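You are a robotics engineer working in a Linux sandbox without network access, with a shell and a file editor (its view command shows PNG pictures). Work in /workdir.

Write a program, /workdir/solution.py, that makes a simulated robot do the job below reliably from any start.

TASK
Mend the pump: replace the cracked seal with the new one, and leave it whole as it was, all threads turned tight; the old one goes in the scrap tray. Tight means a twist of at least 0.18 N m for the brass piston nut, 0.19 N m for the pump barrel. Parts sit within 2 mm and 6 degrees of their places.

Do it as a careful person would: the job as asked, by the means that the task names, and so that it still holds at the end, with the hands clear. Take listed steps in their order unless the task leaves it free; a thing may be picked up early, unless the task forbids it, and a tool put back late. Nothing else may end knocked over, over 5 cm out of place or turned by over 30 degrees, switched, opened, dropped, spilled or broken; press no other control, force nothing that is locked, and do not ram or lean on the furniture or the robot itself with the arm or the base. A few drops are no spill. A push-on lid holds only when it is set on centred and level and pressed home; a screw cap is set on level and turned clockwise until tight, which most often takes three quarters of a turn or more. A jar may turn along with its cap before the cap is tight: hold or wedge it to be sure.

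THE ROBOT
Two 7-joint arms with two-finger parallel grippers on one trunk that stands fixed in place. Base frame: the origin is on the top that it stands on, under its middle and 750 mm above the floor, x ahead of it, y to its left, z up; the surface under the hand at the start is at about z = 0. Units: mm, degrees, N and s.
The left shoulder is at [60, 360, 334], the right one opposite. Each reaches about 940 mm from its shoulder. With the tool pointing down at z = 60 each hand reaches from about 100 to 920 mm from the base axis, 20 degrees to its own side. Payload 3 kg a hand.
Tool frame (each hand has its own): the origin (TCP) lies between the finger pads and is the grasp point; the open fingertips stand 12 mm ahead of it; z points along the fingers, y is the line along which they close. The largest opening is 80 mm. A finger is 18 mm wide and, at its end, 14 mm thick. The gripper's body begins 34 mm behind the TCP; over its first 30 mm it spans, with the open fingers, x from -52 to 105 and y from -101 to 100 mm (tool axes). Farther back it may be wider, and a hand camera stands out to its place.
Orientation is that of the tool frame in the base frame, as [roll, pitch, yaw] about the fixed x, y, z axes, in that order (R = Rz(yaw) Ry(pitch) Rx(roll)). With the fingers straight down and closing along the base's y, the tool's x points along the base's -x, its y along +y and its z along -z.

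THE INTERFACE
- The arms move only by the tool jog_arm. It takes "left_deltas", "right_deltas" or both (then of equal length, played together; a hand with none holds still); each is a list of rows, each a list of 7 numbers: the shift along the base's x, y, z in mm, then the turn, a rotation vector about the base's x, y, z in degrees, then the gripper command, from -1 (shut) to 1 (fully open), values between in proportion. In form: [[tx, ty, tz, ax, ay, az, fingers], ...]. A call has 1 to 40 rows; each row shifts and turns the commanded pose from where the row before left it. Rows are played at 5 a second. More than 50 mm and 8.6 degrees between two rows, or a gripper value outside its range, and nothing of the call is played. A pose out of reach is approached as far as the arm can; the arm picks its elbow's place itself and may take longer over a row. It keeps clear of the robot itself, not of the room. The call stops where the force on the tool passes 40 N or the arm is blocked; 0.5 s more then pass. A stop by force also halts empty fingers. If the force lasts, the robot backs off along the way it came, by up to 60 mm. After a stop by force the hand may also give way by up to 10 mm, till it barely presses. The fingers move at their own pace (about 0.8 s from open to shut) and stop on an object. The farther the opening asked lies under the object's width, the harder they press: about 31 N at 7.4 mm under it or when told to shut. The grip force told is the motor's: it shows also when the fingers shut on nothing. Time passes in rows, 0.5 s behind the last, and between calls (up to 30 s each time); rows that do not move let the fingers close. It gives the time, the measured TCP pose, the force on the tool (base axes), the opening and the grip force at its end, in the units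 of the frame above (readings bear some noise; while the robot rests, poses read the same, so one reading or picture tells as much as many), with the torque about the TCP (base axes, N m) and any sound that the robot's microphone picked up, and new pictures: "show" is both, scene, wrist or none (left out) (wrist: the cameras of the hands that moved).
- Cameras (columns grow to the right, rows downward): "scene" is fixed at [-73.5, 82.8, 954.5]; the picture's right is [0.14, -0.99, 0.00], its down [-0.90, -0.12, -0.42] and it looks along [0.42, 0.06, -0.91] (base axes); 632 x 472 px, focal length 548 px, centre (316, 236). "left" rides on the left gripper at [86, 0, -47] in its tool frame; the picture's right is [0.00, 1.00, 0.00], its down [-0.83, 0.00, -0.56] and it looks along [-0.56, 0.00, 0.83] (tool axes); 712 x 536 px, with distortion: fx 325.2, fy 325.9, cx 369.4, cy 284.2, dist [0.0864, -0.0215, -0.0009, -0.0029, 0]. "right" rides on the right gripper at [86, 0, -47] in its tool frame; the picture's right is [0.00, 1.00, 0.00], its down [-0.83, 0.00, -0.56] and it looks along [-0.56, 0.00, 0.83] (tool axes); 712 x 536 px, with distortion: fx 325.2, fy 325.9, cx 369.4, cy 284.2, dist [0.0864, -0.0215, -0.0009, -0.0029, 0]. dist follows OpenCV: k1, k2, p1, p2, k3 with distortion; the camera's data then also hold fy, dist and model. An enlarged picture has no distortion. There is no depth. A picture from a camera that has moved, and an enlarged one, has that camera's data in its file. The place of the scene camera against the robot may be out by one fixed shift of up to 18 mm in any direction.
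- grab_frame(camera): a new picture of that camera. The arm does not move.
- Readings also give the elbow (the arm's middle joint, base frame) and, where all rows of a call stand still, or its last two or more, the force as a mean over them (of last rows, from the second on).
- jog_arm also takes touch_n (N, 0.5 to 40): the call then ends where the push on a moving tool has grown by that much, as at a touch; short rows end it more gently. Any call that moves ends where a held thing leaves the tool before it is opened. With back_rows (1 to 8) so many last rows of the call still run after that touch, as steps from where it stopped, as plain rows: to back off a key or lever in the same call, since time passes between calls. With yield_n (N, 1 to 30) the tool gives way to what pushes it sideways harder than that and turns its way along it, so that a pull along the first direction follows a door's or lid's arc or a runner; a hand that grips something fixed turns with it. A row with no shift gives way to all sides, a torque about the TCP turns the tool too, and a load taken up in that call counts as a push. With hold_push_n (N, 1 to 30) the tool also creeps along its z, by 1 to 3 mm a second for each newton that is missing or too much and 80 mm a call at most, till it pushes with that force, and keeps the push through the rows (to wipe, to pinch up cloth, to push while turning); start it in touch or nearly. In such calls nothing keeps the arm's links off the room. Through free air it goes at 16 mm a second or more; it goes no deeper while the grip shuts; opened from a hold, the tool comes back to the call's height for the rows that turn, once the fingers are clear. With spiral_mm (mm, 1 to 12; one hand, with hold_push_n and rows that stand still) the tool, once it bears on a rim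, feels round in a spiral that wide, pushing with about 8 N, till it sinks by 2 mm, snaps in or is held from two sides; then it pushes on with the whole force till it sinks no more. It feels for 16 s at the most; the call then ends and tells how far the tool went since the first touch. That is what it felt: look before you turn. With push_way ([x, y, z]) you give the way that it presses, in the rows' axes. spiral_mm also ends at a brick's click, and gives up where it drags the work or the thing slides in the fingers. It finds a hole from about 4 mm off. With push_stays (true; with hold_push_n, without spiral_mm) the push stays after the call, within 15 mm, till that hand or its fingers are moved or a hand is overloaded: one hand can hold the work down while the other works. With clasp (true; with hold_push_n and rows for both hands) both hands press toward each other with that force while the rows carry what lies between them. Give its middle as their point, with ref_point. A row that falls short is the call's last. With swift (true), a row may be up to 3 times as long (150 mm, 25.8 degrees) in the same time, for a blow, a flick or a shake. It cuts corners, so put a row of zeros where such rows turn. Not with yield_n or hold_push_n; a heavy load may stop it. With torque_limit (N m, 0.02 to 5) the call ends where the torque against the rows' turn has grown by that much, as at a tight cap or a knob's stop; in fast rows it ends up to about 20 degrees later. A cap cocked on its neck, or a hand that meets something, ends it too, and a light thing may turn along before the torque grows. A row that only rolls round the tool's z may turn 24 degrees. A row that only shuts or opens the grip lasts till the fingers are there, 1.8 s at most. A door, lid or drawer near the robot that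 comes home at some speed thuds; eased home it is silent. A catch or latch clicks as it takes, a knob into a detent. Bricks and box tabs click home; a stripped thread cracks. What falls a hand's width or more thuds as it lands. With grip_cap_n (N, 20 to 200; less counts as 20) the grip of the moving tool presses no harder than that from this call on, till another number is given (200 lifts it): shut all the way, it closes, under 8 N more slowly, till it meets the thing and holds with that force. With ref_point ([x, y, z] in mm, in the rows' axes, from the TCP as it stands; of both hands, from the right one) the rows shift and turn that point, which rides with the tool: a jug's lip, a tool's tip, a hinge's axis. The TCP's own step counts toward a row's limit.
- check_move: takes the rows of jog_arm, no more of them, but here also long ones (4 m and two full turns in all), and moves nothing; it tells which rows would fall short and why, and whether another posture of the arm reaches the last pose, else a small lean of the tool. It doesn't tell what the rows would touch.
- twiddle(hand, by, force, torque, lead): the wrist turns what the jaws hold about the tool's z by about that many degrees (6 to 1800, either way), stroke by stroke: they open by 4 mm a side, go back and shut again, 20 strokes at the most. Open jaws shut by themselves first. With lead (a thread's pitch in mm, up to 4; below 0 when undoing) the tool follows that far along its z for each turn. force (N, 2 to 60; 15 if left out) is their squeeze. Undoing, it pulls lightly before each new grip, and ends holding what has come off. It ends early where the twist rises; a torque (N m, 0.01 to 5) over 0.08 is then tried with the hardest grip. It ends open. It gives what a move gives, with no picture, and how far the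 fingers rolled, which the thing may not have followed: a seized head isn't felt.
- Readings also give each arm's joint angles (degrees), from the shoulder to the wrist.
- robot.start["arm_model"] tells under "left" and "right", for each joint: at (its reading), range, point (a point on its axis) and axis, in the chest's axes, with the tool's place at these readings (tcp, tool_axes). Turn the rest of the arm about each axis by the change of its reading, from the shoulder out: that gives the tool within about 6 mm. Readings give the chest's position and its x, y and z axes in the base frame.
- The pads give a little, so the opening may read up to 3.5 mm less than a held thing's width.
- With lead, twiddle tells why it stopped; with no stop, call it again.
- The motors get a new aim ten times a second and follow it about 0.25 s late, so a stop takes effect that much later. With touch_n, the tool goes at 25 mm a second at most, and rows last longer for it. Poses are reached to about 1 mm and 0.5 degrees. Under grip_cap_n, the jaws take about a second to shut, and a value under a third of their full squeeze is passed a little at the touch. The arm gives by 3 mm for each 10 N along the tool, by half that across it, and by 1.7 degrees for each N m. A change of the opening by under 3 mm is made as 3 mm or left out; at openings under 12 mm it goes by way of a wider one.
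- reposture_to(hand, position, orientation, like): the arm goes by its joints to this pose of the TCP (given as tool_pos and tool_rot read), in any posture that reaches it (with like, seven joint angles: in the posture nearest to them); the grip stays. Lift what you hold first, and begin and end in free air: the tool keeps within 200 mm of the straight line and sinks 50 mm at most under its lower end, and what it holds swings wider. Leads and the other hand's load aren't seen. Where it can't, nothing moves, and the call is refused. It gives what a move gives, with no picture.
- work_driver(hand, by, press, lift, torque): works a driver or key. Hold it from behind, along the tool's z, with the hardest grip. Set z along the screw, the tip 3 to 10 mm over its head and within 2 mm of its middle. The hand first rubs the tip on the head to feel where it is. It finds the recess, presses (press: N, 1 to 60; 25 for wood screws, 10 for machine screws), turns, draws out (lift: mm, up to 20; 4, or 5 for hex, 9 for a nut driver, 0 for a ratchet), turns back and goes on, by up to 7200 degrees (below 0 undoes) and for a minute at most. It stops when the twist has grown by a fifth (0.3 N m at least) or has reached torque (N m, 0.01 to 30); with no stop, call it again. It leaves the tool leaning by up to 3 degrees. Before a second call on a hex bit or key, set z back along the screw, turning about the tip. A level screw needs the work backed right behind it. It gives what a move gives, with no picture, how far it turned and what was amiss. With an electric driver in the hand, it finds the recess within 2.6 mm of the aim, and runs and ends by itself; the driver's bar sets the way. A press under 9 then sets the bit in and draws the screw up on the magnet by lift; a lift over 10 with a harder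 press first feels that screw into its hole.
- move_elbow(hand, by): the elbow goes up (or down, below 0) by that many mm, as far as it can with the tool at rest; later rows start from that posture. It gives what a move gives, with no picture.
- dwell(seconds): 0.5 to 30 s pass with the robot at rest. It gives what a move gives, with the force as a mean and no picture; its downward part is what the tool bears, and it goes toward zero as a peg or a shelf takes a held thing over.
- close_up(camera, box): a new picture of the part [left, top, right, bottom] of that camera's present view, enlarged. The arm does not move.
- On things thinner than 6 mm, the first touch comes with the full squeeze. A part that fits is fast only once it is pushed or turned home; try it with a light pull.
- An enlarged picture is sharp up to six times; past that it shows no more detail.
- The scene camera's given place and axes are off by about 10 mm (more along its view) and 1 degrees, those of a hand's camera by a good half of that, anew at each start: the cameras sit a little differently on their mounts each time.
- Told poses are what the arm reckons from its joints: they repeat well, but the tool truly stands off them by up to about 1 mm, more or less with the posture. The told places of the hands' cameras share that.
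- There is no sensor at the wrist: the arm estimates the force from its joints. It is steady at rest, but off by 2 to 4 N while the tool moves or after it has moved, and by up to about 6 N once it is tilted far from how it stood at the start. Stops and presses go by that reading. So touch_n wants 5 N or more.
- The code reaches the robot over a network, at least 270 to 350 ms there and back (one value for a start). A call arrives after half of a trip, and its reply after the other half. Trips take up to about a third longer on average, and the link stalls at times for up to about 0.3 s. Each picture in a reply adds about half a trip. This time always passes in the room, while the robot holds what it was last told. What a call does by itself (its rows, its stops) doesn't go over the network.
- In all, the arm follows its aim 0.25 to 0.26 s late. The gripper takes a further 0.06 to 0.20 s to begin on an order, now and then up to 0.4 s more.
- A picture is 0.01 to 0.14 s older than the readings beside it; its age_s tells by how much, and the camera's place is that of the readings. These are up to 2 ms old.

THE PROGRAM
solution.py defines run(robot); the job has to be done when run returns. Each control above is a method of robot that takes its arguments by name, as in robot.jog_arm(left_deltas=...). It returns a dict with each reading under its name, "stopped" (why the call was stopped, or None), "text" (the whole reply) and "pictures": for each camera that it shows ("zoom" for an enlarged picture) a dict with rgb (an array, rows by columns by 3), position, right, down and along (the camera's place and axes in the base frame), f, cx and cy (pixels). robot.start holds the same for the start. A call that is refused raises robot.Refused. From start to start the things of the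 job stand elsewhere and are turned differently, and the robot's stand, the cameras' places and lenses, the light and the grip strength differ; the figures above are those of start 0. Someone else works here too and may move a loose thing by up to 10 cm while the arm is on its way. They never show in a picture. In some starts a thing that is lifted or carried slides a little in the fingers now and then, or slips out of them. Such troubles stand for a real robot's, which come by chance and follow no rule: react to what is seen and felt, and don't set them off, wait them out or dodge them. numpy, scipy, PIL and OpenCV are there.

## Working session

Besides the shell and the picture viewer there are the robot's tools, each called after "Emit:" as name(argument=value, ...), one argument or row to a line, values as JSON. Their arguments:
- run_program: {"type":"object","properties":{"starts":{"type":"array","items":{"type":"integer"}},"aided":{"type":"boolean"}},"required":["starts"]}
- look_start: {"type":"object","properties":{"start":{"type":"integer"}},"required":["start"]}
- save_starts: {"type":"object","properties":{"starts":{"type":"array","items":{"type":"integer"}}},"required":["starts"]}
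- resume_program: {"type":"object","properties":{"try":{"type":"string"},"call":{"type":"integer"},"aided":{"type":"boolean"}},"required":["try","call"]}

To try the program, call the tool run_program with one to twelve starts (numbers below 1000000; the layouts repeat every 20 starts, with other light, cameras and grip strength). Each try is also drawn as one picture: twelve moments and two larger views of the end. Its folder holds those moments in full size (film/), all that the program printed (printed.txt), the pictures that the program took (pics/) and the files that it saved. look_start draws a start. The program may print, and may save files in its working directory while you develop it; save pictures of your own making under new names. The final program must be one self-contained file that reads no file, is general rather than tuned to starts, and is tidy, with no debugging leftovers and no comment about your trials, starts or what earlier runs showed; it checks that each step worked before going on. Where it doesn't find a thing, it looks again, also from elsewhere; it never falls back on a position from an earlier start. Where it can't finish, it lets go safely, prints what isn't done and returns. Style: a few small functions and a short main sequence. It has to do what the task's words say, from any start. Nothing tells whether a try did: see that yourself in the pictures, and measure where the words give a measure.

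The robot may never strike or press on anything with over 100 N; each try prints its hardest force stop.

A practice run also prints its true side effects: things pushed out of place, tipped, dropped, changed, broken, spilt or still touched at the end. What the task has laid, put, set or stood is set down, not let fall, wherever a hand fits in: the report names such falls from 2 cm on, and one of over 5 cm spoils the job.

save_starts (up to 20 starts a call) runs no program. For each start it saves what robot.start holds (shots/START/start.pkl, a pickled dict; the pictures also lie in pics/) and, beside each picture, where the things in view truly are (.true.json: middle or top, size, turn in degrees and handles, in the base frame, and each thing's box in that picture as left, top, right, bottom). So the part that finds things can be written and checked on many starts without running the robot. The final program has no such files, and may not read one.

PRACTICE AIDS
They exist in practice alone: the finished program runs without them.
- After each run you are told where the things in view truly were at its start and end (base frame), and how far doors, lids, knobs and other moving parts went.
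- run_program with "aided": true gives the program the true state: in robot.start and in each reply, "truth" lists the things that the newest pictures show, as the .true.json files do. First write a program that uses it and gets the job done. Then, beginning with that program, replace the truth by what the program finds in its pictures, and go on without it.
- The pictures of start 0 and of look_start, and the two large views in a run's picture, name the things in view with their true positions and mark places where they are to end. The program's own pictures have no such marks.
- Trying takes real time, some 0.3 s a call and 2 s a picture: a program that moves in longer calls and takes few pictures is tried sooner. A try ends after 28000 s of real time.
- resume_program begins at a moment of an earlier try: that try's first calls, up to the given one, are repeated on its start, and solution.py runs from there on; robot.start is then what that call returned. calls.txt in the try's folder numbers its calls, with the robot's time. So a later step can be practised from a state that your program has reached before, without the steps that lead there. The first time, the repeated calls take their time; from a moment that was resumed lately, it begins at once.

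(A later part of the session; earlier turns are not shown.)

```bash
cd /workdir && sed -n 700,1100p dev/core.py; cat dev/debug.py; cat dev/build.py; cat dev/lg.sh
```

```text
        self.arm.open(hold.part.width + GAP)
        self.arm.move(*way[:-1], way[-1].raised(38))
        return way[-1]

    def close_in(self, pose):
        self.arm.move(pose.raised(38))
        if self.arm.creep(pose.place[2], 10):
            raise Mishap('the fingers met something')

    def pick(self, hold):
        """Take the part, with a last look from just above it."""
        part = hold.part
        yaw = self.approach(hold, self.foot_of(part)).yaw
        seen = self.arm.inspect(part, self.bench.parts[part], (7, 7, 6))
        if seen is None:
            raise Mishap(f'the {part.name} is not where it was')
        self.bench.parts[part] = seen
        self.close_in(hold.pose(self.foot_of(part), yaw))
        self.lift(hold)

    def lift(self, hold):
        """Shut the fingers on the part and lift it clear."""
        arm, part = self.arm, hold.part
        arm.jog(arm.finger_rows(0) + arm.rise_rows(0), grip_cap_n=200)
        if not arm.holds(part):
            raise Mishap(f'the fingers missed the {part.name}')
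        on_pump, foot = self.bench.on_pump(part), self.bench.parts.pop(part).foot
        self.hold = hold
        if arm.creep(arm.pose.place[2] + (self.bench.pump_top() - foot[2] + 6 if on_pump else 12), 18):
            raise Mishap(f'the {part.name} is caught')

    def check_hold(self):
        """See how the part really sits between the fingers."""
        arm, (part, foot, tilt) = self.arm, self.hold
        place, turn = arm.pose.place, arm.turn
        swings = (about('y', swing) for swing in (0, 12, -12, 24, -24))
        guesses = [Sighting(place + (turn * swing).apply(foot), turn * swing * Pose(UP, 0, tilt).turn.inv())
                   for swing in swings]
        if not arm.holds(part):
            raise Mishap(f'the {part.name} has slipped out')
        view, seen = arm.close_up(part, guesses[0], 12), Sighting(place)
        for guess in guesses:
            if seen.quality < 0.72:
                seen = max(seen, fit(view, part, guess, (6, 6, 9), True), key=lambda sighting: sighting.quality)
        if seen.quality < SURE:
            raise Mishap(f'the {part.name} is not held as it was')
        axis = turn.inv().apply(seen.lean.apply(UP))
        upright = np.degrees(np.arctan2(axis[0], -axis[2]))
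        foot = turn.inv().apply(seen.foot - place) * (1, 0, 1)
        self.hold = Hold(part, foot, upright if abs(upright - tilt) > 2.5 else tilt)

    def carry(self, foot):
        """Bring the held part over foot, at the height of travel."""
        way = self.way_to(self.hold, foot)
        if way is None:
            raise Mishap(f"the {self.hold.part.name}'s place is out of reach")
        self.arm.move(*way[:-1])
        self.check_hold()

    def lower(self, foot, clear):
        """Lower the held part, slowly from the height clear on; tell how far over foot it bears."""
        arm = self.arm
        above = self.hold.pose(at_height(foot, clear + 6), arm.pose.yaw)
        arm.move(above.at(max(arm.pose.place[2], above.place[2])), above)
        return self.bear_down(foot)

    def bear_down(self, foot):
        home = self.hold.pose(foot, 0).place[2]
        self.arm.creep(home - 5, 6)
        return self.arm.pose.place[2] - home

    def let_go(self, foot):
        arm, part = self.arm, self.hold.part
        self.hold, self.bench.parts[part] = None, Sighting(foot)
        arm.open(part.width + GAP)
        arm.creep(arm.pose.place[2] + 25, 15)

    def set_down(self, foot):
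        self.carry(foot)
        if self.lower(foot, foot[2] + 6) > 8:
            raise Mishap(f'something is in the way of the {self.hold.part.name}')
        self.let_go(foot)

    def take(self, part, goal):
        """Get the part into a hand that also reaches goal, by way of a free spot if need be."""
        hold = usual_hold(part)
        if self.hold and not self.way_to(self.hold, goal):
            self.set_down(self.free_spot(self.hold, self.arms))
        for _ in range(3):
            if self.hold:
                return
            for arm in self.turns():
                self.use(arm)
                if self.way_to(hold, self.foot_of(part)) and self.way_to(hold, goal):
                    return self.pick(hold)
            self.bring_nearer(part)
            self.locate(part)
        raise Stuck(f"neither arm reaches the {part.name}'s place")

    def bring_nearer(self, part):
        """Move the part to where both arms reach it."""
        for tilts in ((0,), (20, 35, 45)):
            for arm, tilt in product(self.turns(), tilts):
                self.use(arm)
                hold = usual_hold(part, tilt)
                if self.way_to(hold, self.foot_of(part)):
                    spot = self.free_spot(hold, self.arms)
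                    self.pick(hold)
                    return self.set_down(spot)
        raise Stuck(f'neither arm reaches the {part.name}')

    def recover(self):
        """After a mishap: keep hold of what is still held, else open, and rise."""
        arm = self.arm
        arm.jog(arm.rise_rows(0, 2))
        if self.hold and not arm.holds(self.hold.part):
            self.hold = None
        if not self.hold:
            arm.open(max(arm.reading('width') + GAP, 62))
        if self.bench.pump is not None:
            arm.creep(self.over(arm.pose).place[2], 20)

    # -- threads

    def take_stand(self, part):
        """Put the main arm's fingers round the part on the pump; give the span of yaws that they can sweep."""
        hold, foot = usual_hold(part), at_height(self.use(self.main).pump, part.seat)
        spans = groupby(self.arm.yaws(foot), lambda yaw: bool(self.way_to(hold, foot, [yaw])))
        span = max((list(yaws) for free, yaws in spans if free), key=len, default=[])
        if len(span) < 4:
            raise Mishap('there is no room to turn the hand')
        self.close_in(self.approach(hold, foot, span))
        return span[0] + 4, span[-1] - 4

    def stroke(self, part, start, end, push=0.0, squeeze=200):
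        """Open, swing back to start, take hold and turn the part on to end."""
        arm = self.arm
        rows = arm.finger_rows(part.width + 9) + arm.roll_rows(start - arm.pose.yaw)
        rows += arm.finger_rows(0) + arm.rise_rows(-push) + arm.roll_rows(end - start) + arm.rise_rows(push)
        arm.jog(rows, grip_cap_n=squeeze)
        if not arm.holds(part):
            raise Mishap(f'the fingers lost the {part.name}')

    def feel_axis(self):
        """Grip the barrel from several sides: each time it draws the hand onto its axis."""
        arm, sides, offsets = self.main, [], []
        for yaw in np.linspace(*self.take_stand(BARREL), 4):
            self.stroke(BARREL, yaw, yaw)
            sides.append(arm.turn.apply((0, 1, 0))[:2])
            offsets.append(sides[-1] @ (arm.pose.place - arm.pump)[:2])
        arm.pump = arm.pump + [*np.linalg.lstsq(sides, offsets, rcond=0.2)[0], 0]
        self.withdraw(BARREL)

    def withdraw(self, part):
        self.arm.open(part.width + GAP)
        self.arm.creep(self.arm.pose.place[2] + 38, 15)

    def unscrew(self, part):
        """Turn the part till a light pull lifts it, and take it off."""
        low, high = self.take_stand(part)
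        arm = self.arm
        for _ in range(int(3 * 360 * part.thread / part.pitch / (high - low))):
            self.stroke(part, low, high)
            before = arm.pose.place[2]
            arm.jog(arm.rise_rows(5) + arm.rise_rows(0))
            if arm.pose.place[2] - before > 2.5:
                return self.lift(Hold(part, (before - part.seat - part.thread) * UP, 0.0))
            arm.jog(arm.rise_rows(-5))
        raise Mishap(f'the {part.name} has not come loose yet')

    def gap(self, part):
        """Open, and see how far the part is over its seat."""
        self.arm.open(part.width + 9)
        guess = Sighting(at_height(self.arm.pump, part.seat + part.thread / 2))
        seen = self.arm.inspect(part, guess, (0, 0, 6), 0.42)
        if seen is None:
            raise Mishap(f'the {part.name} is not on its thread')
        return seen.foot[2] - part.seat

    def twist(self, part, start):
        """Turn the part on against the slipping grip; give the most torque that it bears."""
        arm, torques = self.arm, []
        self.stroke(part, start, start - 10, 0, part.squeeze)
        for _ in range(3):
            arm.jog(arm.roll_rows(-6, 3) + arm.rise_rows(0, 3))
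            torques.append(arm.reading('torque')[2])
        arm.open(part.width + 9)
        return max(torques) - arm.reading('torque')[2]

    def screw_on(self, part):
        """Turn the part down to its seat and on till it is tight."""
        low, high = self.take_stand(part)
        lead = part.pitch * (high - low) / 360
        for _ in range(int((part.thread + 3) / lead)):
            self.stroke(part, high, low, 1.5, part.squeeze)
            if self.gap(part) < 1.2:
                break
        else:
            self.withdraw(part)
            self.unscrew(part)
            raise Mishap(f'the {part.name} does not go down its thread')
        for count in range(int(6 / lead)):
            self.stroke(part, high, low, 0, part.squeeze)
            if count * lead > 1.5 and self.twist(part, high) > part.tight + 0.02 and self.gap(part) < 1.5:
                self.bench.parts[part] = Sighting(at_height(self.bench.pump, part.seat))
                return self.withdraw(part)
        raise Mishap(f'the {part.name} is not tight yet')

    # -- the steps

    def survey(self):
        for arm in self.arms:
            if arm.pump is None:
                self.calibrate(arm)
        self.main = min(self.arms, key=lambda arm: abs(apart(arm.shoulder, self.bench.pump) - 480))
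        for part in (OLD, NUT):
            self.bench.parts[part] = Sighting(at_height(self.bench.pump, part.seat))
        self.look_for_tray() or self.locate_tray()
        self.look_for(NEW) or self.locate(NEW)
        self.feel_axis()

    def take_off(self, part):
        """Unscrew the part and stand it on the bench."""
        self.use(self.main)
        if not self.hold:
            self.locate(part)
            if not self.bench.on_pump(part):
                return
            self.unscrew(part)
        self.set_down(self.free_spot(self.hold, [self.main]))

    def scrap(self, part):
        """Lay the part in the tray."""
        if not self.hold:
            self.locate(part)
        self.take(part, self.bench.tray.mean(0))
        self.carry(self.bench.tray.mean(0))
        if not self.look_for_tray():
            self.locate_tray()
        self.set_down(self.bench.tray.mean(0))
        self.locate(part)
        self.look_for_tray()
        if not self.bench.in_tray(part):
            raise Mishap(f'the {part.name} is not in the tray')

    def mount(self, part):
        """Set the part on the pump, down to where it rests."""
        self.take(part, at_height(self.bench.pump, part.seat))
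        arm = self.arm
        foot = at_height(arm.pump, part.seat + part.thread)
        self.carry(foot)
        if self.lower(foot, self.bench.pump_top()) > 2.5:
            arm.jog(arm.rise_rows(0, 2), hold_push_n=8, spiral_mm=4, push_way=[0, 0, -1])
            if self.bear_down(foot) > 2.5:
                raise Mishap(f'the {part.name} does not go on')
        self.let_go(foot)
        if not self.rests(part):
            raise Mishap(f'the {part.name} is not in its place')

    def rests(self, part):
        """Whether the part is seen on the pump, as far down as it goes without turning."""
        self.locate(part)
        return self.bench.on_pump(part) and self.bench.parts[part].foot[2] < part.seat + part.thread + 2.5

    def put_on(self, part):
        """Set the part on the pump and, if it has a thread, turn it tight."""
        if self.hold or not self.rests(part):
            self.mount(part)
        if part.pitch:
            self.screw_on(part)

    def stand_back(self):
        """Set down whatever is still held and take the hand away."""
        if self.hold:
            self.set_down(self.free_spot(self.hold, [self.arm]))
        self.recover()
        self.arm.park()

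    def attempt(self, step, *parts):
        """Do a step, picking up again after each mishap."""
        for count in range(TRIES):
            try:
                if count:
                    self.recover()
                return step(*parts)
            except Mishap as mishap:
                print(f'Once more: {mishap}')
        raise Stuck('it failed time and again')


def run(robot):
    fitter = Fitter(robot)
    steps = [('find the pump, the tray and the new seal', fitter.survey),
             ('take off the barrel', fitter.take_off, BARREL),
             ('take off the nut', fitter.take_off, NUT),
             ('lay the cracked seal in the tray', fitter.scrap, OLD),
             ('put on the new seal', fitter.put_on, NEW),
             ('screw on the nut', fitter.put_on, NUT),
             ('screw on the barrel', fitter.put_on, BARREL)]
    try:
        while steps:
            fitter.attempt(*steps[0][1:])
            print(f'Done: {steps.pop(0)[0]}')
    except (Stuck, robot.Refused) as trouble:
        print(f'Gave up: {trouble}. Not done: ' + '; '.join(step[0] for step in steps))
    try:
        fitter.attempt(fitter.stand_back)
    except (Stuck, robot.Refused) as trouble:
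        print(f'The hand is not clear: {trouble}')


# ================================================================ development wrapper
import re, pickle as _pk, time as _time, functools as _ft, traceback as _tb
np.set_printoptions(suppress=True, precision=1, linewidth=200)
_NAMES = {'cracked seal': 'cracked seal', 'new seal': 'new seal', 'nut': 'brass piston nut', 'barrel': 'pump barrel'}
_S = dict(calls=0, clock=0, last=None, checks=0, looks=[], depth=0)
_log = open('log.txt', 'w')
def _say(*a):
    why = _S.pop('why', None)
    if why: _say('   checks failed:', {w: why.count(w) for w in set(why)})
    print('%6.1f #%d' % (_S['clock'], _S['calls']), ' ' * _S['depth'], *a, file=_log, flush=True)
class _Robot:
    def __init__(s, r): s._r, s.start, s.Refused = r, r.start, r.Refused
    def __getattr__(s, name):
        f = getattr(s._r, name)
        def g(**kw):
            r = f(**kw); _S['calls'] += 1; _S['clock'] = r.get('clock', _S['clock']); _S['last'] = r
            if name == 'check_move':
                _S['checks'] += 1
                if 'every row' not in r['text']: _S.setdefault('why', []).append(re.sub(r'[0-9.,]+', '', (re.findall(r'\(row \d+: ([^;)]*)', r['text']) or [r['text'][:80]])[0]))
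            else:
                extra = ' | '.join(l for l in r['text'].split('\n') if not l.startswith(('clock', 'left_', 'right_', 'chest', 'left joints', 'right joints')))
                extra = ' | '.join(e for e in extra.split(' | ') if 'as was asked' not in e)
                if name == 'jog_arm' and extra: _say('   >>', extra[:260])
            return r
        return g
def _short(v):
    if isinstance(v, Part): return v.name
    if isinstance(v, Hold): return 'Hold(%s %s %.1f)' % (v.part.name, v.foot, v.tilt)
    if isinstance(v, Pose): return 'Pose(%s %.0f %.0f)' % (v.place, v.yaw, v.tilt)
    if isinstance(v, Sighting): return 'Seen(%s axis %s q%.2f)' % (v.foot, np.round(v.lean.apply(UP), 2).tolist(), v.quality)
    if isinstance(v, Arm): return v.side
    if isinstance(v, list) and v and isinstance(v[0], Pose): return 'way%d to ' % len(v) + _short(v[-1])
    if isinstance(v, (list, tuple)): return '(' + ' '.join(_short(x) for x in v) + ')'
    if isinstance(v, (float, np.floating)): return '%.2f' % v
    if isinstance(v, View): return 'view'
    return str(v)
def _wrap(cls, name, before=True):
    if not hasattr(cls, name): return
    f = getattr(cls, name)
    @_ft.wraps(f)
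    def g(self, *a, **k):
        if before: _say(name, _short(a))
        _S['depth'] += 1
        try: r = f(self, *a, **k)
        finally: _S['depth'] -= 1
        arm = self.arm if cls is Fitter else self
        if name == 'way_to' and len(a) > 2 and a[2] and len(a[2]) == 1: return r
        if r is not None or not before:
            _say(name, '' if before else _short(a), '->', _short(r), '| at', _short(arm.pose), 'w', arm.reading('width'), arm.reading('finger_force'), 'q', arm.reading('joint angles').round().astype(int), 'F', arm.reading('contact_force'))
        return r
    setattr(cls, name, g)
for _n in 'calibrate locate locate_tray pick lift lower let_go set_down take bring_nearer recover take_stand unscrew screw_on free_spot feel_axis stand_up turn_over'.split(): _wrap(Fitter, _n)
for _n in 'way_to stroke twist gap look_for_tray check_hold'.split(): _wrap(Fitter, _n, False)
_fit = fit
def fit(view, part, guess, reach, may_lean=False):
    seen = _fit(view, part, guess, reach, may_lean)
    t = [t for t in (_S['last'] or {}).get('truth', []) if t['name'] == _NAMES[part.name]]
    err = '' if not t else 'err %s tilt %s yaw %s' % (seen.foot + seen.lean.apply(part.height / 2 * UP) - t[0]['centre'], t[0]['tilt'], t[0]['yaw'])
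    _say('  fit', part.name, 'guess', guess.foot, _short(seen), err)
    if not _S['looks'] or _S['looks'][-1]['call'] != _S['calls']:
        _S['looks'].append(dict(call=_S['calls'], part=part.name, lens={k: v for k, v in view.picture.items() if k != 'rgb'}, jpg=cv2.imencode('.jpg', view.picture['rgb'], [1, 97])[1], origin=view.origin, axes=view.axes, guess=tuple(guess), reach=reach, seen=tuple(seen), truth=t))
    return seen
_PARTS = {p.name: p for p in (OLD, NEW, NUT, BARREL)}
def _dump(f):
    b = f.bench
    return dict(bare=b.bare, pump=b.pump, tray=b.tray, parts={p.name: tuple(s) for p, s in b.parts.items()}, arm=f.arm and f.arm.side, main=f.main and f.main.side,
                arms=[dict(fix=a.fix, wood=a.wood, pump=getattr(a, 'pump', None), fingers=a.fingers, wide=a.wide and (a.wide[0].picture, *a.wide[1:])) for a in f.arms])
def _load(f, d):
    b = f.bench; b.bare, b.pump, b.tray = d['bare'], d['pump'], d['tray']
    b.parts = {_PARTS[n]: Sighting(*s) for n, s in d['parts'].items()}
    for a, x in zip(f.arms, d['arms']):
        a.__dict__.update(x); a.wide = (View(x['wide'][0], a.fix), *x['wide'][1:])
        if a.side == d['arm']: f.arm = a
        if a.side == d['main']: f.main = a
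_attempt = Fitter.attempt
def _attempt2(self, step, *parts):
    n = _S['step'] = _S.get('step', -1) + 1
    if RESUME and n < RESUME[1]: return
    if RESUME and n == RESUME[1]: _load(self, _pk.load(open('/workdir/runs/%s/state%d.pkl' % RESUME, 'rb')))
    _say('==== STEP', n, step.__name__, _short(parts))
    _pk.dump(_dump(self), open('state%d.pkl' % n, 'wb'))
    if HOOK: HOOK(self, n)
    r = _attempt(self, step, *parts)
    if n == 0: _say('fix', [(a.fix, a.pump) for a in self.arms], 'main', self.main.side)
    return r
Fitter.attempt = _attempt2
_print = print
def print(*a, **k):
    if 'file' not in k:
        _say('PRINT', *a)
        if str(a[0]).startswith('Done'): return
    _print(*a, **k)
_run = run
def run(robot):
    try: _run(_Robot(robot))
    except Exception: _print(_tb.format_exc()[-400:]); _say(_tb.format_exc())
    _print('clock %.0f, calls %d, checks %d, step %d' % (_S['clock'], _S['calls'], _S['checks'], _S['step']))
    _pk.dump(_S['looks'], open('looks.pkl', 'wb'))
RESUME = HOOK = None
import sys
s = open('/workdir/dev/core.py').read()
if sys.argv[1:] != ['final']:
    s += open('/workdir/dev/debug.py').read() + '\n'.join(open(a).read() if a.endswith('.py') else a for a in sys.argv[1:]) + '\n'
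open('/workdir/solution.py', 'w').write(s)
#!/bin/bash
# lg.sh run from to : condensed log
sed -n "${2:-1},${3:-9999}p" runs/$1/log.txt | sed -E 's/ +/ /g; s/ axis \[-?0\.0, -?0\.0, 1\.0\]//; s/Pose//g; s/ -> None//' | cut -c1-${W:-200}
```

```bash
cd /workdir && grep -n "#33[0-9] \|#34[0-9] \|#35[0-9] \|#32[5-9] " runs/016_start31/log.txt | grep -v "head pan" | sed -E 's/ +/ /g' | cut -c1-330 | head -70
```

```text
434: 535.7 #326 fit barrel guess [309.1 111.3 0. ] Seen([308.7 110.8 -0.7] axis [0.0, 0.0, 1.0] q0.98) err [-0.3 -0.2 -0.7] tilt 0 yaw 88.0
437: 540.4 #328 lift (Hold(barrel [ 0. 0. 87.] 0.0))
440: 543.9 #331 way_to (Hold(barrel [ 0. 0. 87.] 0.0) [205.1 10. 35.5]) -> way3 to Pose([205.1 10. 122.5] 228 0) | at Pose([308.6 110.9 99.3] 234 0) w 50.2 24.9 q [ -69 -30 133 129 38 36 -198] F [-0.8 -1.1 -0.4]
442: 546.6 #333 fit barrel guess [205. 10. 128.5] Seen([204.5 9.9 127.1] axis [-0.0, -0.0, 1.0] q0.94) err [-0.5 -0.1 -0.9] tilt 0 yaw 82.0
443: 546.6 #333 check_hold () -> None | at Pose([205.2 10.2 215.5] 228 -0) w 50.2 25.1 q [ -59 25 125 153 -29 46 -138] F [ 1. 0.9 -1.4]
444: 546.6 #333 lower ([205.1 10. 35.5] 116.00)
447: 554.8 #335 PRINT Once more: stopped in row 27 (right hand): the force on the tool passed its limit at 40 N (the readings are from after the stop); the commanded pose is now the measured one
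448: 554.8 #335 recover ()
451: 562.2 #337 take (barrel [205.1 10.2 30. ])
452: 562.2 #338 way_to (Hold(barrel [-0.4 -0. 88.4] 0.0) [205.1 10.2 30. ]) -> way3 to Pose([205.4 10.5 118.4] 228 0) | at Pose([205.3 10.4 217.2] 228 0) w 49.9 25.3 q [ -58 26 124 153 -30 46 -137] F [-0.1 -1.4 -1.1]
453: 562.2 #339 way_to (Hold(barrel [-0.4 -0. 88.4] 0.0) [205.1 10. 35.5]) -> way3 to Pose([205.3 10.3 123.9] 228 0) | at Pose([205.3 10.4 217.2] 228 0) w 49.9 25.3 q [ -58 26 124 153 -30 46 -137] F [-0.1 -1.4 -1.1]
455: 564.5 #341 fit barrel guess [204.6 9.8 127.8] Seen([204.2 8.9 127. ] axis [0.0, -0.0, 1.0] q0.94) err [-0.8 -0.1 -1. ] tilt 0 yaw 81.0
456: 564.5 #341 check_hold () -> None | at Pose([205.1 10.1 216.2] 228 -0) w 49.9 25.0 q [ -58 26 124 153 -30 46 -137] F [-0.5 -0.8 0.3]
457: 564.5 #341 lower ([205.1 10. 35.5] 116.00)
461: 574.1 #344 PRINT Once more: stopped in row 1 (right hand): the force on the tool passed its limit at 54 N (the readings are from after the stop); the commanded pose is now the measured one
462: 574.1 #344 recover ()
465: 581.5 #346 take (barrel [205.1 10.2 30. ])
466: 581.5 #347 way_to (Hold(barrel [-1.3 0. 89.2] 0.0) [205.1 10.2 30. ]) -> way3 to Pose([206. 11.2 119.2] 228 0) | at Pose([206.2 11.7 217.5] 228 -1) w 49.9 24.7 q [ -54 27 120 152 -32 48 -135] F [ 1. 0.4 -0.5]
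467: 581.5 #348 way_to (Hold(barrel [-1.3 0. 89.2] 0.0) [205.1 10. 35.5]) -> way3 to Pose([206. 11. 124.7] 228 0) | at Pose([206.2 11.7 217.5] 228 -1) w 49.9 24.7 q [ -54 27 120 152 -32 48 -135] F [ 1. 0.4 -0.5]
469: 583.6 #350 fit barrel guess [204.7 9.2 128.2] Seen([203.8 9.4 127.9] axis [0.0, -0.01, 1.0] q0.93) err [-1.1 -0.2 -1.1] tilt 1 yaw 82.0
470: 583.6 #350 check_hold () -> None | at Pose([205.9 10.3 217.4] 227 -0) w 49.9 25.0 q [ -55 28 121 153 -33 48 -135] F [ 0.5 1.1 -0.6]
471: 583.6 #350 lower ([205.1 10. 35.5] 116.00)
475: 593.1 #353 PRINT Once more: stopped in row 1 (right hand): the force on the tool passed its limit at 40 N (the readings are from after the stop); the commanded pose is now the measured one
476: 593.1 #353 recover ()
479: 600.7 #355 take (barrel [205.1 10.2 30. ])
480: 600.7 #356 way_to (Hold(barrel [-1.8 -0. 89.5] 0.0) [205.1 10.2 30. ]) -> way3 to Pose([206.3 11.5 119.5] 228 0) | at Pose([206.2 11.3 218.2] 228 0) w 49.9 24.7 q [ -55 28 121 153 -33 47 -135] F [-0.5 1.2 -2. ]
481: 600.7 #357 way_to (Hold(barrel [-1.8 -0. 89.5] 0.0) [205.1 10. 35.5]) -> way3 to Pose([206.3 11.3 125. ] 228 0) | at Pose([206.2 11.3 218.2] 228 0) w 49.9 24.7 q [ -55 28 121 153 -33 47 -135] F [-0.5 1.2 -2. ]
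483: 602.9 #359 fit barrel guess [204.9 9.8 128.2] Seen([204.3 9.3 128.6] axis [-0.0, 0.0, 1.0] q0.92) err [-0.7 -0.5 -1.4] tilt 1 yaw 81.0
484: 602.9 #359 check_hold () -> None | at Pose([206.2 11.5 217.7] 228 -0) w 49.9 24.4 q [ -55 27 121 152 -32 48 -135] F [-0.5 0.9 -1.1]
485: 602.9 #359 lower ([205.1 10. 35.5] 116.00)
```

```bash
cd /workdir && grep -n ">>" runs/016_start31/log.txt | sed -E 's/ +/ /g' | grep -v "^[0-9]*: *[0-9.]* #[0-9]* >> head pan, tilt[^|]*$" | cut -c1-330 | head -30; sed -n 325,358p runs/016_start31/calls.txt | cut -c1-260
```

```text
446: 554.8 #335 >> head pan, tilt: [-22.9, 68.0] | stops so far: 1, the hardest at 40 N | stopped in row 27 (right hand): the force on the tool passed its limit at 40 N (the readings are from after the stop); the commanded pose is now the measured one
449: 556.0 #336 >> head pan, tilt: [-22.9, 68.0] | stops so far: 1, the hardest at 40 N
450: 562.2 #337 >> head pan, tilt: [-22.9, 68.0] | stops so far: 1, the hardest at 40 N
454: 564.5 #340 >> head pan, tilt: [-22.9, 68.0] | stops so far: 1, the hardest at 40 N
458: 566.5 #342 >> head pan, tilt: [-22.9, 68.0] | stops so far: 1, the hardest at 40 N
459: 572.8 #343 >> head pan, tilt: [-22.9, 68.0] | stops so far: 1, the hardest at 40 N
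460: 574.1 #344 >> head pan, tilt: [-22.9, 68.0] | stops so far: 2, the hardest at 54 N | stopped in row 1 (right hand): the force on the tool passed its limit at 54 N (the readings are from after the stop); the commanded pose is now the measured one
463: 575.3 #345 >> head pan, tilt: [-22.9, 68.0] | stops so far: 2, the hardest at 54 N
464: 581.5 #346 >> head pan, tilt: [-22.9, 68.0] | stops so far: 2, the hardest at 54 N
468: 583.6 #349 >> head pan, tilt: [-22.9, 68.0] | stops so far: 2, the hardest at 54 N
472: 585.6 #351 >> head pan, tilt: [-22.9, 68.0] | stops so far: 2, the hardest at 54 N
473: 591.9 #352 >> head pan, tilt: [-22.9, 68.0] | stops so far: 2, the hardest at 54 N
474: 593.1 #353 >> head pan, tilt: [-22.9, 68.0] | stops so far: 3, the hardest at 54 N | stopped in row 1 (right hand): the force on the tool passed its limit at 40 N (the readings are from after the stop); the commanded pose is now the measured one
477: 594.3 #354 >> head pan, tilt: [-22.9, 68.0] | stops so far: 3, the hardest at 54 N
478: 600.7 #355 >> head pan, tilt: [-22.9, 68.0] | stops so far: 3, the hardest at 54 N
482: 602.9 #358 >> head pan, tilt: [-22.9, 68.0] | stops so far: 3, the hardest at 54 N
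486: 604.9 #360 >> head pan, tilt: [-22.9, 68.0] | stops so far: 3, the hardest at 54 N
487: 611.2 #361 >> head pan, tilt: [-22.9, 68.0] | stops so far: 3, the hardest at 54 N
488: 612.5 #362 >> head pan, tilt: [-22.9, 68.0] | stops so far: 3, the hardest at 54 N
491: 614.3 #363 >> head pan, tilt: [-22.9, 68.0] | stops so far: 3, the hardest at 54 N
492: 616.7 #364 >> head pan, tilt: [-22.9, 68.0] | stops so far: 3, the hardest at 54 N
494: 618.8 #366 >> head pan, tilt: [-22.9, 68.0] | stops so far: 3, the hardest at 54 N
520: 629.9 #390 >> head pan, tilt: [-22.9, 68.0] | stops so far: 3, the hardest at 54 N
521: 631.3 #391 >> head pan, tilt: [-22.9, 68.0] | stops so far: 3, the hardest at 54 N
522: 632.3 #392 >> head pan, tilt: [-22.9, 68.0] | stops so far: 3, the hardest at 54 N
523: 635.3 #393 >> head pan, tilt: [-22.9, 68.0] | stops so far: 3, the hardest at 54 N
525: 640.4 #394 >> head pan, tilt: [-22.9, 68.0] | stops so far: 3, the hardest at 54 N
527: 642.0 #395 >> head pan, tilt: [-22.9, 68.0] | stops so far: 3, the hardest at 54 N
530: 649.5 #397 >> head pan, tilt: [-22.9, 68.0] | stops so far: 3, the hardest at 54 N
532: 651.1 #398 >> head pan, tilt: [-22.9, 68.0] | stops so far: 3, the hardest at 54 N
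325 535.7 s jog_arm
326 536.0 s close_up
327 537.4 s jog_arm
328 540.4 s jog_arm
329 542.3 s jog_arm
330 543.9 s jog_arm
331 544.4 s check_move
332 546.6 s jog_arm
333 546.9 s close_up
334 548.6 s jog_arm
335 554.8 s jog_arm
336 556.0 s jog_arm
337 562.2 s jog_arm
338 562.8 s check_move
339 563.2 s check_move
340 564.5 s jog_arm
341 564.8 s close_up
342 566.5 s jog_arm
343 572.8 s jog_arm
344 574.1 s jog_arm
345 575.3 s jog_arm
346 581.5 s jog_arm
347 581.9 s check_move
348 582.4 s check_move
349 583.6 s jog_arm
350 583.9 s close_up
351 585.6 s jog_arm
352 591.9 s jog_arm
353 593.1 s jog_arm
354 594.3 s jog_arm
355 600.7 s jog_arm
356 601.2 s check_move
357 601.7 s check_move
358 602.9 s jog_arm
```

```bash
cd /workdir && grep -h "lower *-> " runs/01[56]_start*/log.txt | sed -E 's/ +/ /g' | cut -c1-200 | head -70; grep -n -B12 -A8 "Once more" runs/016_start34/log.txt runs/015_start34/log.txt | sed -E 's/ +/ /g' | cut -c1-260 | head -60
```

```text
 215.7 #111 lower -> -0.29 | at Pose([246.6 206.7 83.4] 257 0) w 50.8 23.8 q [ 57 31 14 117 -12 34 -177] F [ 1.2 -0.7 0.9]
 336.0 #161 lower -> -0.61 | at Pose([192.5 84.1 19. ] 206 -0) w 25.0 24.2 q [ 63 26 8 141 -15 14 -122] F [ 1.8 -0.1 0.2]
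 369.4 #186 lower -> -0.17 | at Pose([ 378.3 -102.3 18.8] 211 -0) w 43.8 23.9 q [ 36 22 2 151 -4 7 -169] F [0.7 0.8 0.4]
 405.0 #214 lower -> -0.45 | at Pose([356.1 110.4 102.6] 178 -0) w 44.2 23.4 q [ 43 23 14 126 -10 32 -113] F [1.6 0.8 2.5]
 438.6 #241 lower -> -0.78 | at Pose([356.1 110.5 121.4] 204 0) w 24.5 23.9 q [ 39 21 18 126 -12 34 -138] F [1. 0.6 1.7]
 611.2 #312 lower -> -1.41 | at Pose([356. 110.3 121.5] 204 0) w 50.2 23.4 q [ 42 21 16 126 -10 34 -139] F [ 0.1 -0.8 0.5]
 273.0 #148 lower -> -0.58 | at Pose([ 396.6 -227.7 82.5] 76 -0) w 50.5 36.7 q [ 26 4 -4 163 1 13 -55] F [ 1.1 1.5 -1. ]
 173.4 #77 lower -> 0.21 | at Pose([237.5 195.8 82. ] 258 -0) w 50.9 29.8 q [ 64 29 8 120 -8 32 -180] F [-1.3 0.2 0.7]
 312.5 #130 lower -> 0.34 | at Pose([242.4 77.4 30.6] 226 0) w 23.9 30.2 q [ 59 25 6 140 -11 15 -151] F [ 0.3 -0.5 -0.4]
 347.8 #155 lower -> -0.48 | at Pose([242.8 -45.2 21.6] 128 0) w 43.7 29.2 q [ 52 18 2 159 -21 3 -52] F [-0.1 -1.1 -1.6]
 387.9 #183 lower -> -0.45 | at Pose([355.5 109.5 100.6] 48 -0) w 44.1 29.9 q [ 45 23 13 126 -10 31 17] F [-1.6 0.7 -1.6]
 423.5 #210 lower -> -0.29 | at Pose([354.7 108.9 121.1] 61 0) w 24.3 30.6 q [ 43 21 15 126 -9 34 4] F [-0.7 0.2 -0.3]
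 582.4 #275 lower -> -0.29 | at Pose([355.1 109.4 122.2] 204 0) w 50.2 29.8 q [ 15 27 42 125 -30 38 -125] F [ 0.3 -0.2 0.7]
 177.6 #79 lower -> -1.09 | at Pose([259.7 59.9 81.5] -7 -0) w 51.0 38.4 q [ 45 4 11 163 -4 13 52] F [-1.2 1.5 -1.1]
 292.1 #126 lower -> -1.25 | at Pose([260. -96. 18.9] 9 0) w 24.6 37.8 q [ 52 29 11 135 -18 17 88] F [-0.4 0.1 1.4]
 327.0 #151 lower -> -1.16 | at Pose([ 229.2 -228.3 17.4] -12 -0) w 44.0 37.4 q [ 56 42 17 110 -23 31 78] F [0.2 0. 1.4]
 182.1 #115 lower -> -0.15 | at Pose([252.2 212.9 82.2] 257 -0) w 50.1 23.0 q [ 74 31 -3 115 2 34 -187] F [-0.3 -0.8 1.1]
 310.6 #184 lower -> -0.35 | at Pose([377.4 -21.6 18.9] 232 -0) w 23.7 23.0 q [ 53 26 -4 141 9 13 -192] F [0. 0.4 1.9]
 342.8 #209 lower -> -0.15 | at Pose([263.3 -98.2 19.5] 224 -1) w 44.1 22.5 q [ 54 17 0 164 10 0 -180] F [ 1.4 -0.2 1.6]
 379.9 #234 lower -> -0.96 | at Pose([354.9 109.2 101. ] 48 -0) w 43.8 22.6 q [ 69 23 -11 126 8 31 4] F [ 1.5 -0.7 1.7]
 411.4 #258 lower -> -0.00 | at Pose([355.1 109.8 121.8] 48 0) w 23.4 22.7 q [ 72 21 -14 126 8 34 4] F [1.7 0.4 2.4]
 592.3 #348 lower -> -0.71 | at Pose([354.1 109.3 120.8] 204 -0) w 50.7 23.0 q [ 45 20 13 126 -8 34 -140] F [1. 0.5 2.1]
 183.9 #115 lower -> 0.41 | at Pose([360.1 210.4 94.9] 247 -0) w 50.9 22.4 q [ 61 35 2 106 -2 40 -184] F [-0.1 -0.9 0.8]
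 307.8 #181 lower -> 0.61 | at Pose([359.6 60. 19.7] 18 -0) w 23.7 23.4 q [ 70 31 -13 131 20 19 22] F [-0.2 0.4 0. ]
 339.3 #206 lower -> -0.46 | at Pose([326. -35.2 18.6] 41 -0) w 44.2 23.1 q [ 66 23 -10 149 25 9 -9] F [-2.6 -0.4 -1.6]
 392.5 #247 lower -> -0.06 | at Pose([254.7 111. 101.5] 44 0) w 44.2 22.7 q [ 76 17 -8 136 5 28 19] F [-0.3 0.6 0.2]
 424.0 #272 lower -> 0.23 | at Pose([253.7 109.6 122.7] 19 -0) w 23.4 23.0 q [ 76 14 -8 136 4 30 46] F [-1.1 0.5 1.7]
 587.7 #356 lower -> -1.06 | at Pose([255.1 110.2 121.6] 240 -0) w 50.2 23.0 q [ 43 16 24 136 -12 31 -164] F [0.7 0.9 2.1]
 192.1 #116 lower -> -0.92 | at Pose([ 302.3 -207. 82.6] 8 -0) w 50.7 36.0 q [ 91 36 -25 111 23 38 60] F [-1.5 -0.9 2.4]
 313.5 #182 lower -> -0.53 | at Pose([ 167.6 -126.1 18.6] -94 -0) w 23.9 35.9 q [ 91 29 -11 135 18 17 -29] F [-1.4 -0.1 0.8]
 177.9 #115 lower -> 0.15 | at Pose([210.7 120.1 82.7] 244 0) w 50.0 29.1 q [ 77 19 -4 136 2 24 -174] F [-0.1 -1.2 1. ]
 294.4 #181 lower -> 0.19 | at Pose([266.3 239.1 19.8] 204 0) w 23.7 28.9 q [ 76 43 -5 106 7 32 -137] F [0. 0.4 0.1]
 325.0 #206 lower -> -0.68 | at Pose([416.3 -20.9 18.1] 203 -0) w 43.7 28.8 q [ 56 29 -9 136 16 16 -171] F [-1.4 -0.2 0.5]
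 356.3 #231 lower -> -0.49 | at Pose([357. 110.6 101.8] 230 -0) w 43.7 28.4 q [ 66 23 -8 126 6 32 -177] F [-0.6 -0.3 0.6]
 386.2 #255 lower -> 0.40 | at Pose([355.7 109.4 122.2] 217 0) w 24.4 29.5 q [ 69 20 -11 126 7 34 -164] F [ 0. -1. 0.6]
 876.6 #490 lower -> -1.14 | at Pose([356.3 110. 122.2] 204 0) w 50.7 29.3 q [ 70 20 -12 126 7 34 -151] F [-0.7 -1.4 -1.6]
 190.3 #115 lower -> -0.16 | at Pose([246.9 206.8 82.2] 257 -0) w 50.3 24.2 q [ 70 30 2 117 -1 34 -185] F [-1.6 -0.6 0.2]
 328.5 #184 lower -> -1.20 | at Pose([225.2 75.6 18.7] 228 -0) w 23.8 23.9 q [ 65 26 3 141 -6 13 -154] F [-0.3 0.7 0.1]
 363.3 #209 lower -> -0.12 | at Pose([ 391.6 -106. 19.3] 209 0) w 43.9 22.7 q [ 41 22 -2 150 6 8 -176] F [-1. 0.5 1.4]
 407.5 #236 lower -> 13.48 | at Pose([355. 109.6 114.9] -82 -0) w 43.9 24.0 q [ 31 0 9 159 0 21 -41] F [-1.1 0.5 1.4]
 446.3 #262 lower -> 1.63 | at Pose([355.1 110. 122.1] -121 0) w 23.5 23.9 q [ 34 -1 7 159 0 22 -81] F [-2.6 0.3 2.4]
 632.9 #348 lower -> -1.06 | at Pose([355.5 110.5 122.4] 204 0) w 50.7 23.4 q [ -1 39 60 123 -48 46 -114] F [ 0.4 -0.2 1.1]
 184.6 #115 lower -> -0.01 | at Pose([308.7 162.5 82.1] 249 -0) w 50.8 44.1 q [ 60 28 4 121 -4 32 -182] F [-1.1 0.3 -1.3]
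 303.7 #181 lower -> 0.05 | at Pose([249.5 -63.6 20.1] 243 -0) w 23.5 44.5 q [ 56 18 0 161 -7 2 -180] F [ 1.1 -0.1 -1.9]
 185.0 #115 lower -> 0.01 | at Pose([201.5 163.2 82.1] 260 -0) w 50.7 45.0 q [ 68 24 6 128 -6 28 -181] F [ 0.2 -1.6 1.5]
 313.5 #181 lower -> -0.21 | at Pose([411.8 -23.6 19.4] 138 -0) w 23.8 45.0 q [ 43 28 0 138 0 15 -94] F [0. 1.7 1.8]
 347.8 #206 lower -> -0.01 | at Pose([ 329. -154. 18.3] 66 0) w 43.9 44.7 q [ 36 17 0 163 -5 0 -24] F [0.4 1.6 0.7]
 379.7 #231 lower -> 12.84 | at Pose([305.3 60.3 114.9] 89 -0) w 43.5 44.6 q [ 42 13 17 140 -8 28 -24] F [-0.1 1.3 1.1]
 418.6 #257 lower -> 3.56 | at Pose([304.5 60.1 125.5] 11 0) w 24.1 44.9 q [ 44 11 15 140 -5 29 53] F [-0.9 -1. 0. ]
 602.2 #343 lower -> -0.27 | at Pose([305.2 60.3 122. ] 206 0) w 50.3 44.7 q [ 18 15 40 140 -20 30 -132] F [ 0.4 -1. 0.1]
 178.4 #115 lower -> -0.59 | at Pose([308.5 110.7 83.3] 247 0) w 51.0 25.0 q [ 36 25 24 130 -21 29 -170] F [ 0.9 -0.9 2.4]
 300.9 #181 lower -> -0.71 | at Pose([320.9 -5.4 20.4] 226 0) w 23.7 25.0 q [ 30 26 17 144 -34 13 -147] F [ 0.4 -0.2 1.5]
 337.1 #206 lower -> -0.97 | at Pose([ 307.2 -136.8 17.4] 58 -0) w 43.7 24.2 q [-91 -24 149 156 75 12 -72] F [-1.3 -1.6 2.1]
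 369.5 #231 lower -> -0.94 | at Pose([205.1 10. 101.1] 46 0) w 44.2 25.3 q [-28 -24 106 153 52 31 -14] F [ 0.6 -2. 0.8]
 399.3 #255 lower -> -0.44 | at Pose([204.8 10. 123.7] 46 -0) w 23.4 24.5 q [-18 -19 94 154 40 30 -6] F [ 0.9 -0.8 2.7]
 612.5 #362 lower -> -1.62 | at Pose([206.8 12.2 123. ] 227 0) w 49.9 24.5 q [ -19 4 85 156 -11 24 -151] F [-0.9 -2.9 5.7]
 196.0 #114 lower -> -0.52 | at Pose([257.1 213.6 82.2] 256 -0) w 50.1 31.6 q [ 66 32 5 114 -4 34 -182] F [-1.2 0.3 2.2]
 325.3 #180 lower -> -0.47 | at Pose([258.7 84.3 18.4] 30 -0) w 23.8 31.8 q [ 73 28 -5 137 9 15 30] F [-1.9 -0.5 0.4]
 358.9 #205 lower -> -0.78 | at Pose([203.7 -45. 18.3] 16 -0) w 43.8 31.8 q [ 69 18 0 162 16 0 37] F [-0.2 0. 0.7]
 193.3 #116 lower -> -0.75 | at Pose([259.4 59.6 82.3] -7 0) w 50.8 38.2 q [ 44 4 11 163 -2 14 51] F [-1.1 0.6 1.1]
 341.3 #215 lower -> -1.73 | at Pose([259.2 -96.7 19. ] 9 -0) w 23.8 38.2 q [ 51 30 12 134 -21 18 90] F [-1.9 0.5 0.4]
 378.2 #240 lower -> -1.00 | at Pose([ 226.9 -228.5 18.5] -117 -0) w 43.5 38.3 q [ 48 44 25 110 -33 33 -21] F [-0.3 0.9 -0.1]
 181.8 #115 lower -> -0.40 | at Pose([250. -50.4 83.1] 243 -0) w 50.0 33.0 q [ 55 4 3 162 -2 14 -184] F [ 0.3 -0.8 -0.3]
 317.2 #184 lower -> -0.96 | at Pose([246.9 141.2 18.1] 8 0) w 23.8 33.1 q [ 72 32 -2 128 4 20 59] F [-3.5 0.1 -1.2]
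runs/016_start34/log.txt-113- 200.1 #134 way_to (Hold(nut [ 0. 0. 25.] 0.0) [154.4 -40. 90. ] (-105.73)) -> way3 to Pose([154.4 -40. 115. ] -106 0) | at Pose([153.8 -39.2 169.6] -14 -0) w 64.8 0.0 q [ 53 -7 25 154 5 32 59] F [ 0.2 0.2 -0.5]
runs/016_start34/log.txt-114- 200.1 #135 way_to (Hold(nut [ 0. 0. 25.] 0.0) [154.4 -40. 90. ] (-92.73)) -> way3 to Pose([154.4 -40. 115. ] -93 0) | at Pose([153.8 -39.2 169.6] -14 -0) w 64.8 0.0 q [ 53 -7 25 154 5 32 59] F [ 0.2 0.2 -0.5]
runs/016_start34/log.txt-115- 200.1 #136 way_to (Hold(nut [ 0. 0. 25.] 0.0) [154.4 -40. 90. ] (-79.73)) -> way3 to Pose([154.4 -40. 115. ] -80 0) | at Pose([153.8 -39.2 169.6] -14 -0) w 64.8 0.0 q [ 53 -7 25 154 5 32 59] F [ 0.2 0.2 -0.5]
runs/016_start34/log.txt-116- 200.1 #137 way_to (Hold(nut [ 0. 0. 25.] 0.0) [154.4 -40. 90. ] (-66.73)) -> way3 to Pose([154.4 -40. 115. ] -67 0) | at Pose([153.8 -39.2 169.6] -14 -0) w 64.8 0.0 q [ 53 -7 25 154 5 32 59] F [ 0.2 0.2 -0.5]
runs/016_start34/log.txt-117- 200.1 #138 way_to (Hold(nut [ 0. 0. 25.] 0.0) [154.4 -40. 90. ] (-53.73)) -> way3 to Pose([154.4 -40. 115. ] -54 0) | at Pose([153.8 -39.2 169.6] -14 -0) w 64.8 0.0 q [ 53 -7 25 154 5 32 59] F [ 0.2 0.2 -0.5]
runs/016_start34/log.txt-118- 200.1 #139 way_to (Hold(nut [ 0. 0. 25.] 0.0) [154.4 -40. 90. ] (-40.73)) -> way3 to Pose([154.4 -40. 115. ] -41 0) | at Pose([153.8 -39.2 169.6] -14 -0) w 64.8 0.0 q [ 53 -7 25 154 5 32 59] F [ 0.2 0.2 -0.5]
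runs/016_start34/log.txt-119- 200.1 #140 way_to (Hold(nut [ 0. 0. 25.] 0.0) [154.4 -40. 90. ] (-27.73)) -> way3 to Pose([154.4 -40. 115. ] -28 0) | at Pose([153.8 -39.2 169.6] -14 -0) w 64.8 0.0 q [ 53 -7 25 154 5 32 59] F [ 0.2 0.2 -0.5]
runs/016_start34/log.txt-120- 200.1 #141 way_to (Hold(nut [ 0. 0. 25.] 0.0) [154.4 -40. 90. ] (-14.73)) -> way3 to Pose([154.4 -40. 115. ] -15 0) | at Pose([153.8 -39.2 169.6] -14 -0) w 64.8 0.0 q [ 53 -7 25 154 5 32 59] F [ 0.2 0.2 -0.5]
runs/016_start34/log.txt-121- 200.1 #142 way_to (Hold(nut [ 0. 0. 25.] 0.0) [154.4 -40. 90. ] (-1.73)) -> way3 to Pose([154.4 -40. 115. ] -2 0) | at Pose([153.8 -39.2 169.6] -14 -0) w 64.8 0.0 q [ 53 -7 25 154 5 32 59] F [ 0.2 0.2 -0.5]
runs/016_start34/log.txt-122- 200.1 #143 way_to (Hold(nut [ 0. 0. 25.] 0.0) [154.4 -40. 90. ] (-261.73 -248.73 -235.73 -222.73 -209.73 -196.73 -183.73 -170.73 -157.73 -144.73 -131.73 -118.73 -105.73 -92.73 -79.73 -66.73 -53.73 -40.73 -27.73 -14.73 -1.73)) -> w
runs/016_start34/log.txt-123- 217.9 #147 take_stand -> (-257.73 -5.73) | at Pose([154.8 -39.6 114.9] -15 0) w 37.8 0.0 q [ 52 3 24 154 -3 22 64] F [-1.4 0.8 1.7]
runs/016_start34/log.txt-124- 222.5 #148 >> stops so far: 1, the hardest at 40 N | stopped in row 16 (left hand): the force on the tool passed its limit at 40 N (the readings are from after the stop); the commanded pose is now the measured one
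runs/016_start34/log.txt:125: 222.5 #148 PRINT Once more: stopped in row 16 (left hand): the force on the tool passed its limit at 40 N (the readings are from after the stop); the commanded pose is now the measured one
runs/016_start34/log.txt-126- 222.5 #148 recover ()
runs/016_start34/log.txt-127- 223.8 #149 >> stops so far: 1, the hardest at 40 N
runs/016_start34/log.txt-128- 225.6 #150 >> stops so far: 1, the hardest at 40 N
runs/016_start34/log.txt-129- 228.7 #151 >> stops so far: 1, the hardest at 40 N
runs/016_start34/log.txt-130- 228.7 #151 locate (nut)
runs/016_start34/log.txt-131- 230.6 #153 >> stops so far: 1, the hardest at 40 N
runs/016_start34/log.txt-132- 230.6 #154 fit nut guess [153.9 -39.9 89.5] Seen([154. -39.8 89. ] axis [0.0, 0.0, 1.0] q0.72) err [-1. 0.2 -1. ] tilt 0 yaw -90.0
runs/016_start34/log.txt-133- 230.6 #154 unscrew (nut)
```

```bash
cd /workdir && for d in runs/01[56]_start*; do echo -n "$d: "; grep -h " twist " $d/log.txt | sed -E 's/.*twist \((nut|barrel) [-0-9.]*\) -> ([-0-9.]*).*/\1:\2/' | tr '\n' ' ' | sed 's/nut://g; s/barrel:/B/g'; grep -h "lift *(Hold" -A1 $d/log.txt >/dev/null; grep -h " lower -> " $d/log.txt | head -1 | sed -E 's/.* w +[0-9.]+ ([0-9.]+) .*/ grip \1/'; done; ls tmp/exp* ; grep -l torque_limit tmp/*.py dev/*.py; grep -l twiddle tmp/*.py dev/*.py
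```

```text
runs/015_start21: 0.08 0.23 B0.66 runs/015_start22: runs/015_start23: 0.39 B0.35 runs/015_start34: runs/016_start22: runs/016_start24: 0.10 0.32 B0.69 runs/016_start25: 0.20 B0.43 runs/016_start26: runs/016_start27: 0.15 0.12 0.06 -0.02 0.13 -0.06 -0.02 0.05 0.13 0.07 0.17 0.12 0.01 0.35 B0.50 runs/016_start28: 0.20 B0.58 runs/016_start29: runs/016_start30: 0.27 B0.78 runs/016_start31: 0.26 B0.42 runs/016_start32: runs/016_start34: runs/016_start36: tmp/exp011.py
tmp/exp012.py
tmp/exp013.py
tmp/exp011.py
tmp/exp012.py
tmp/exp012.py
```

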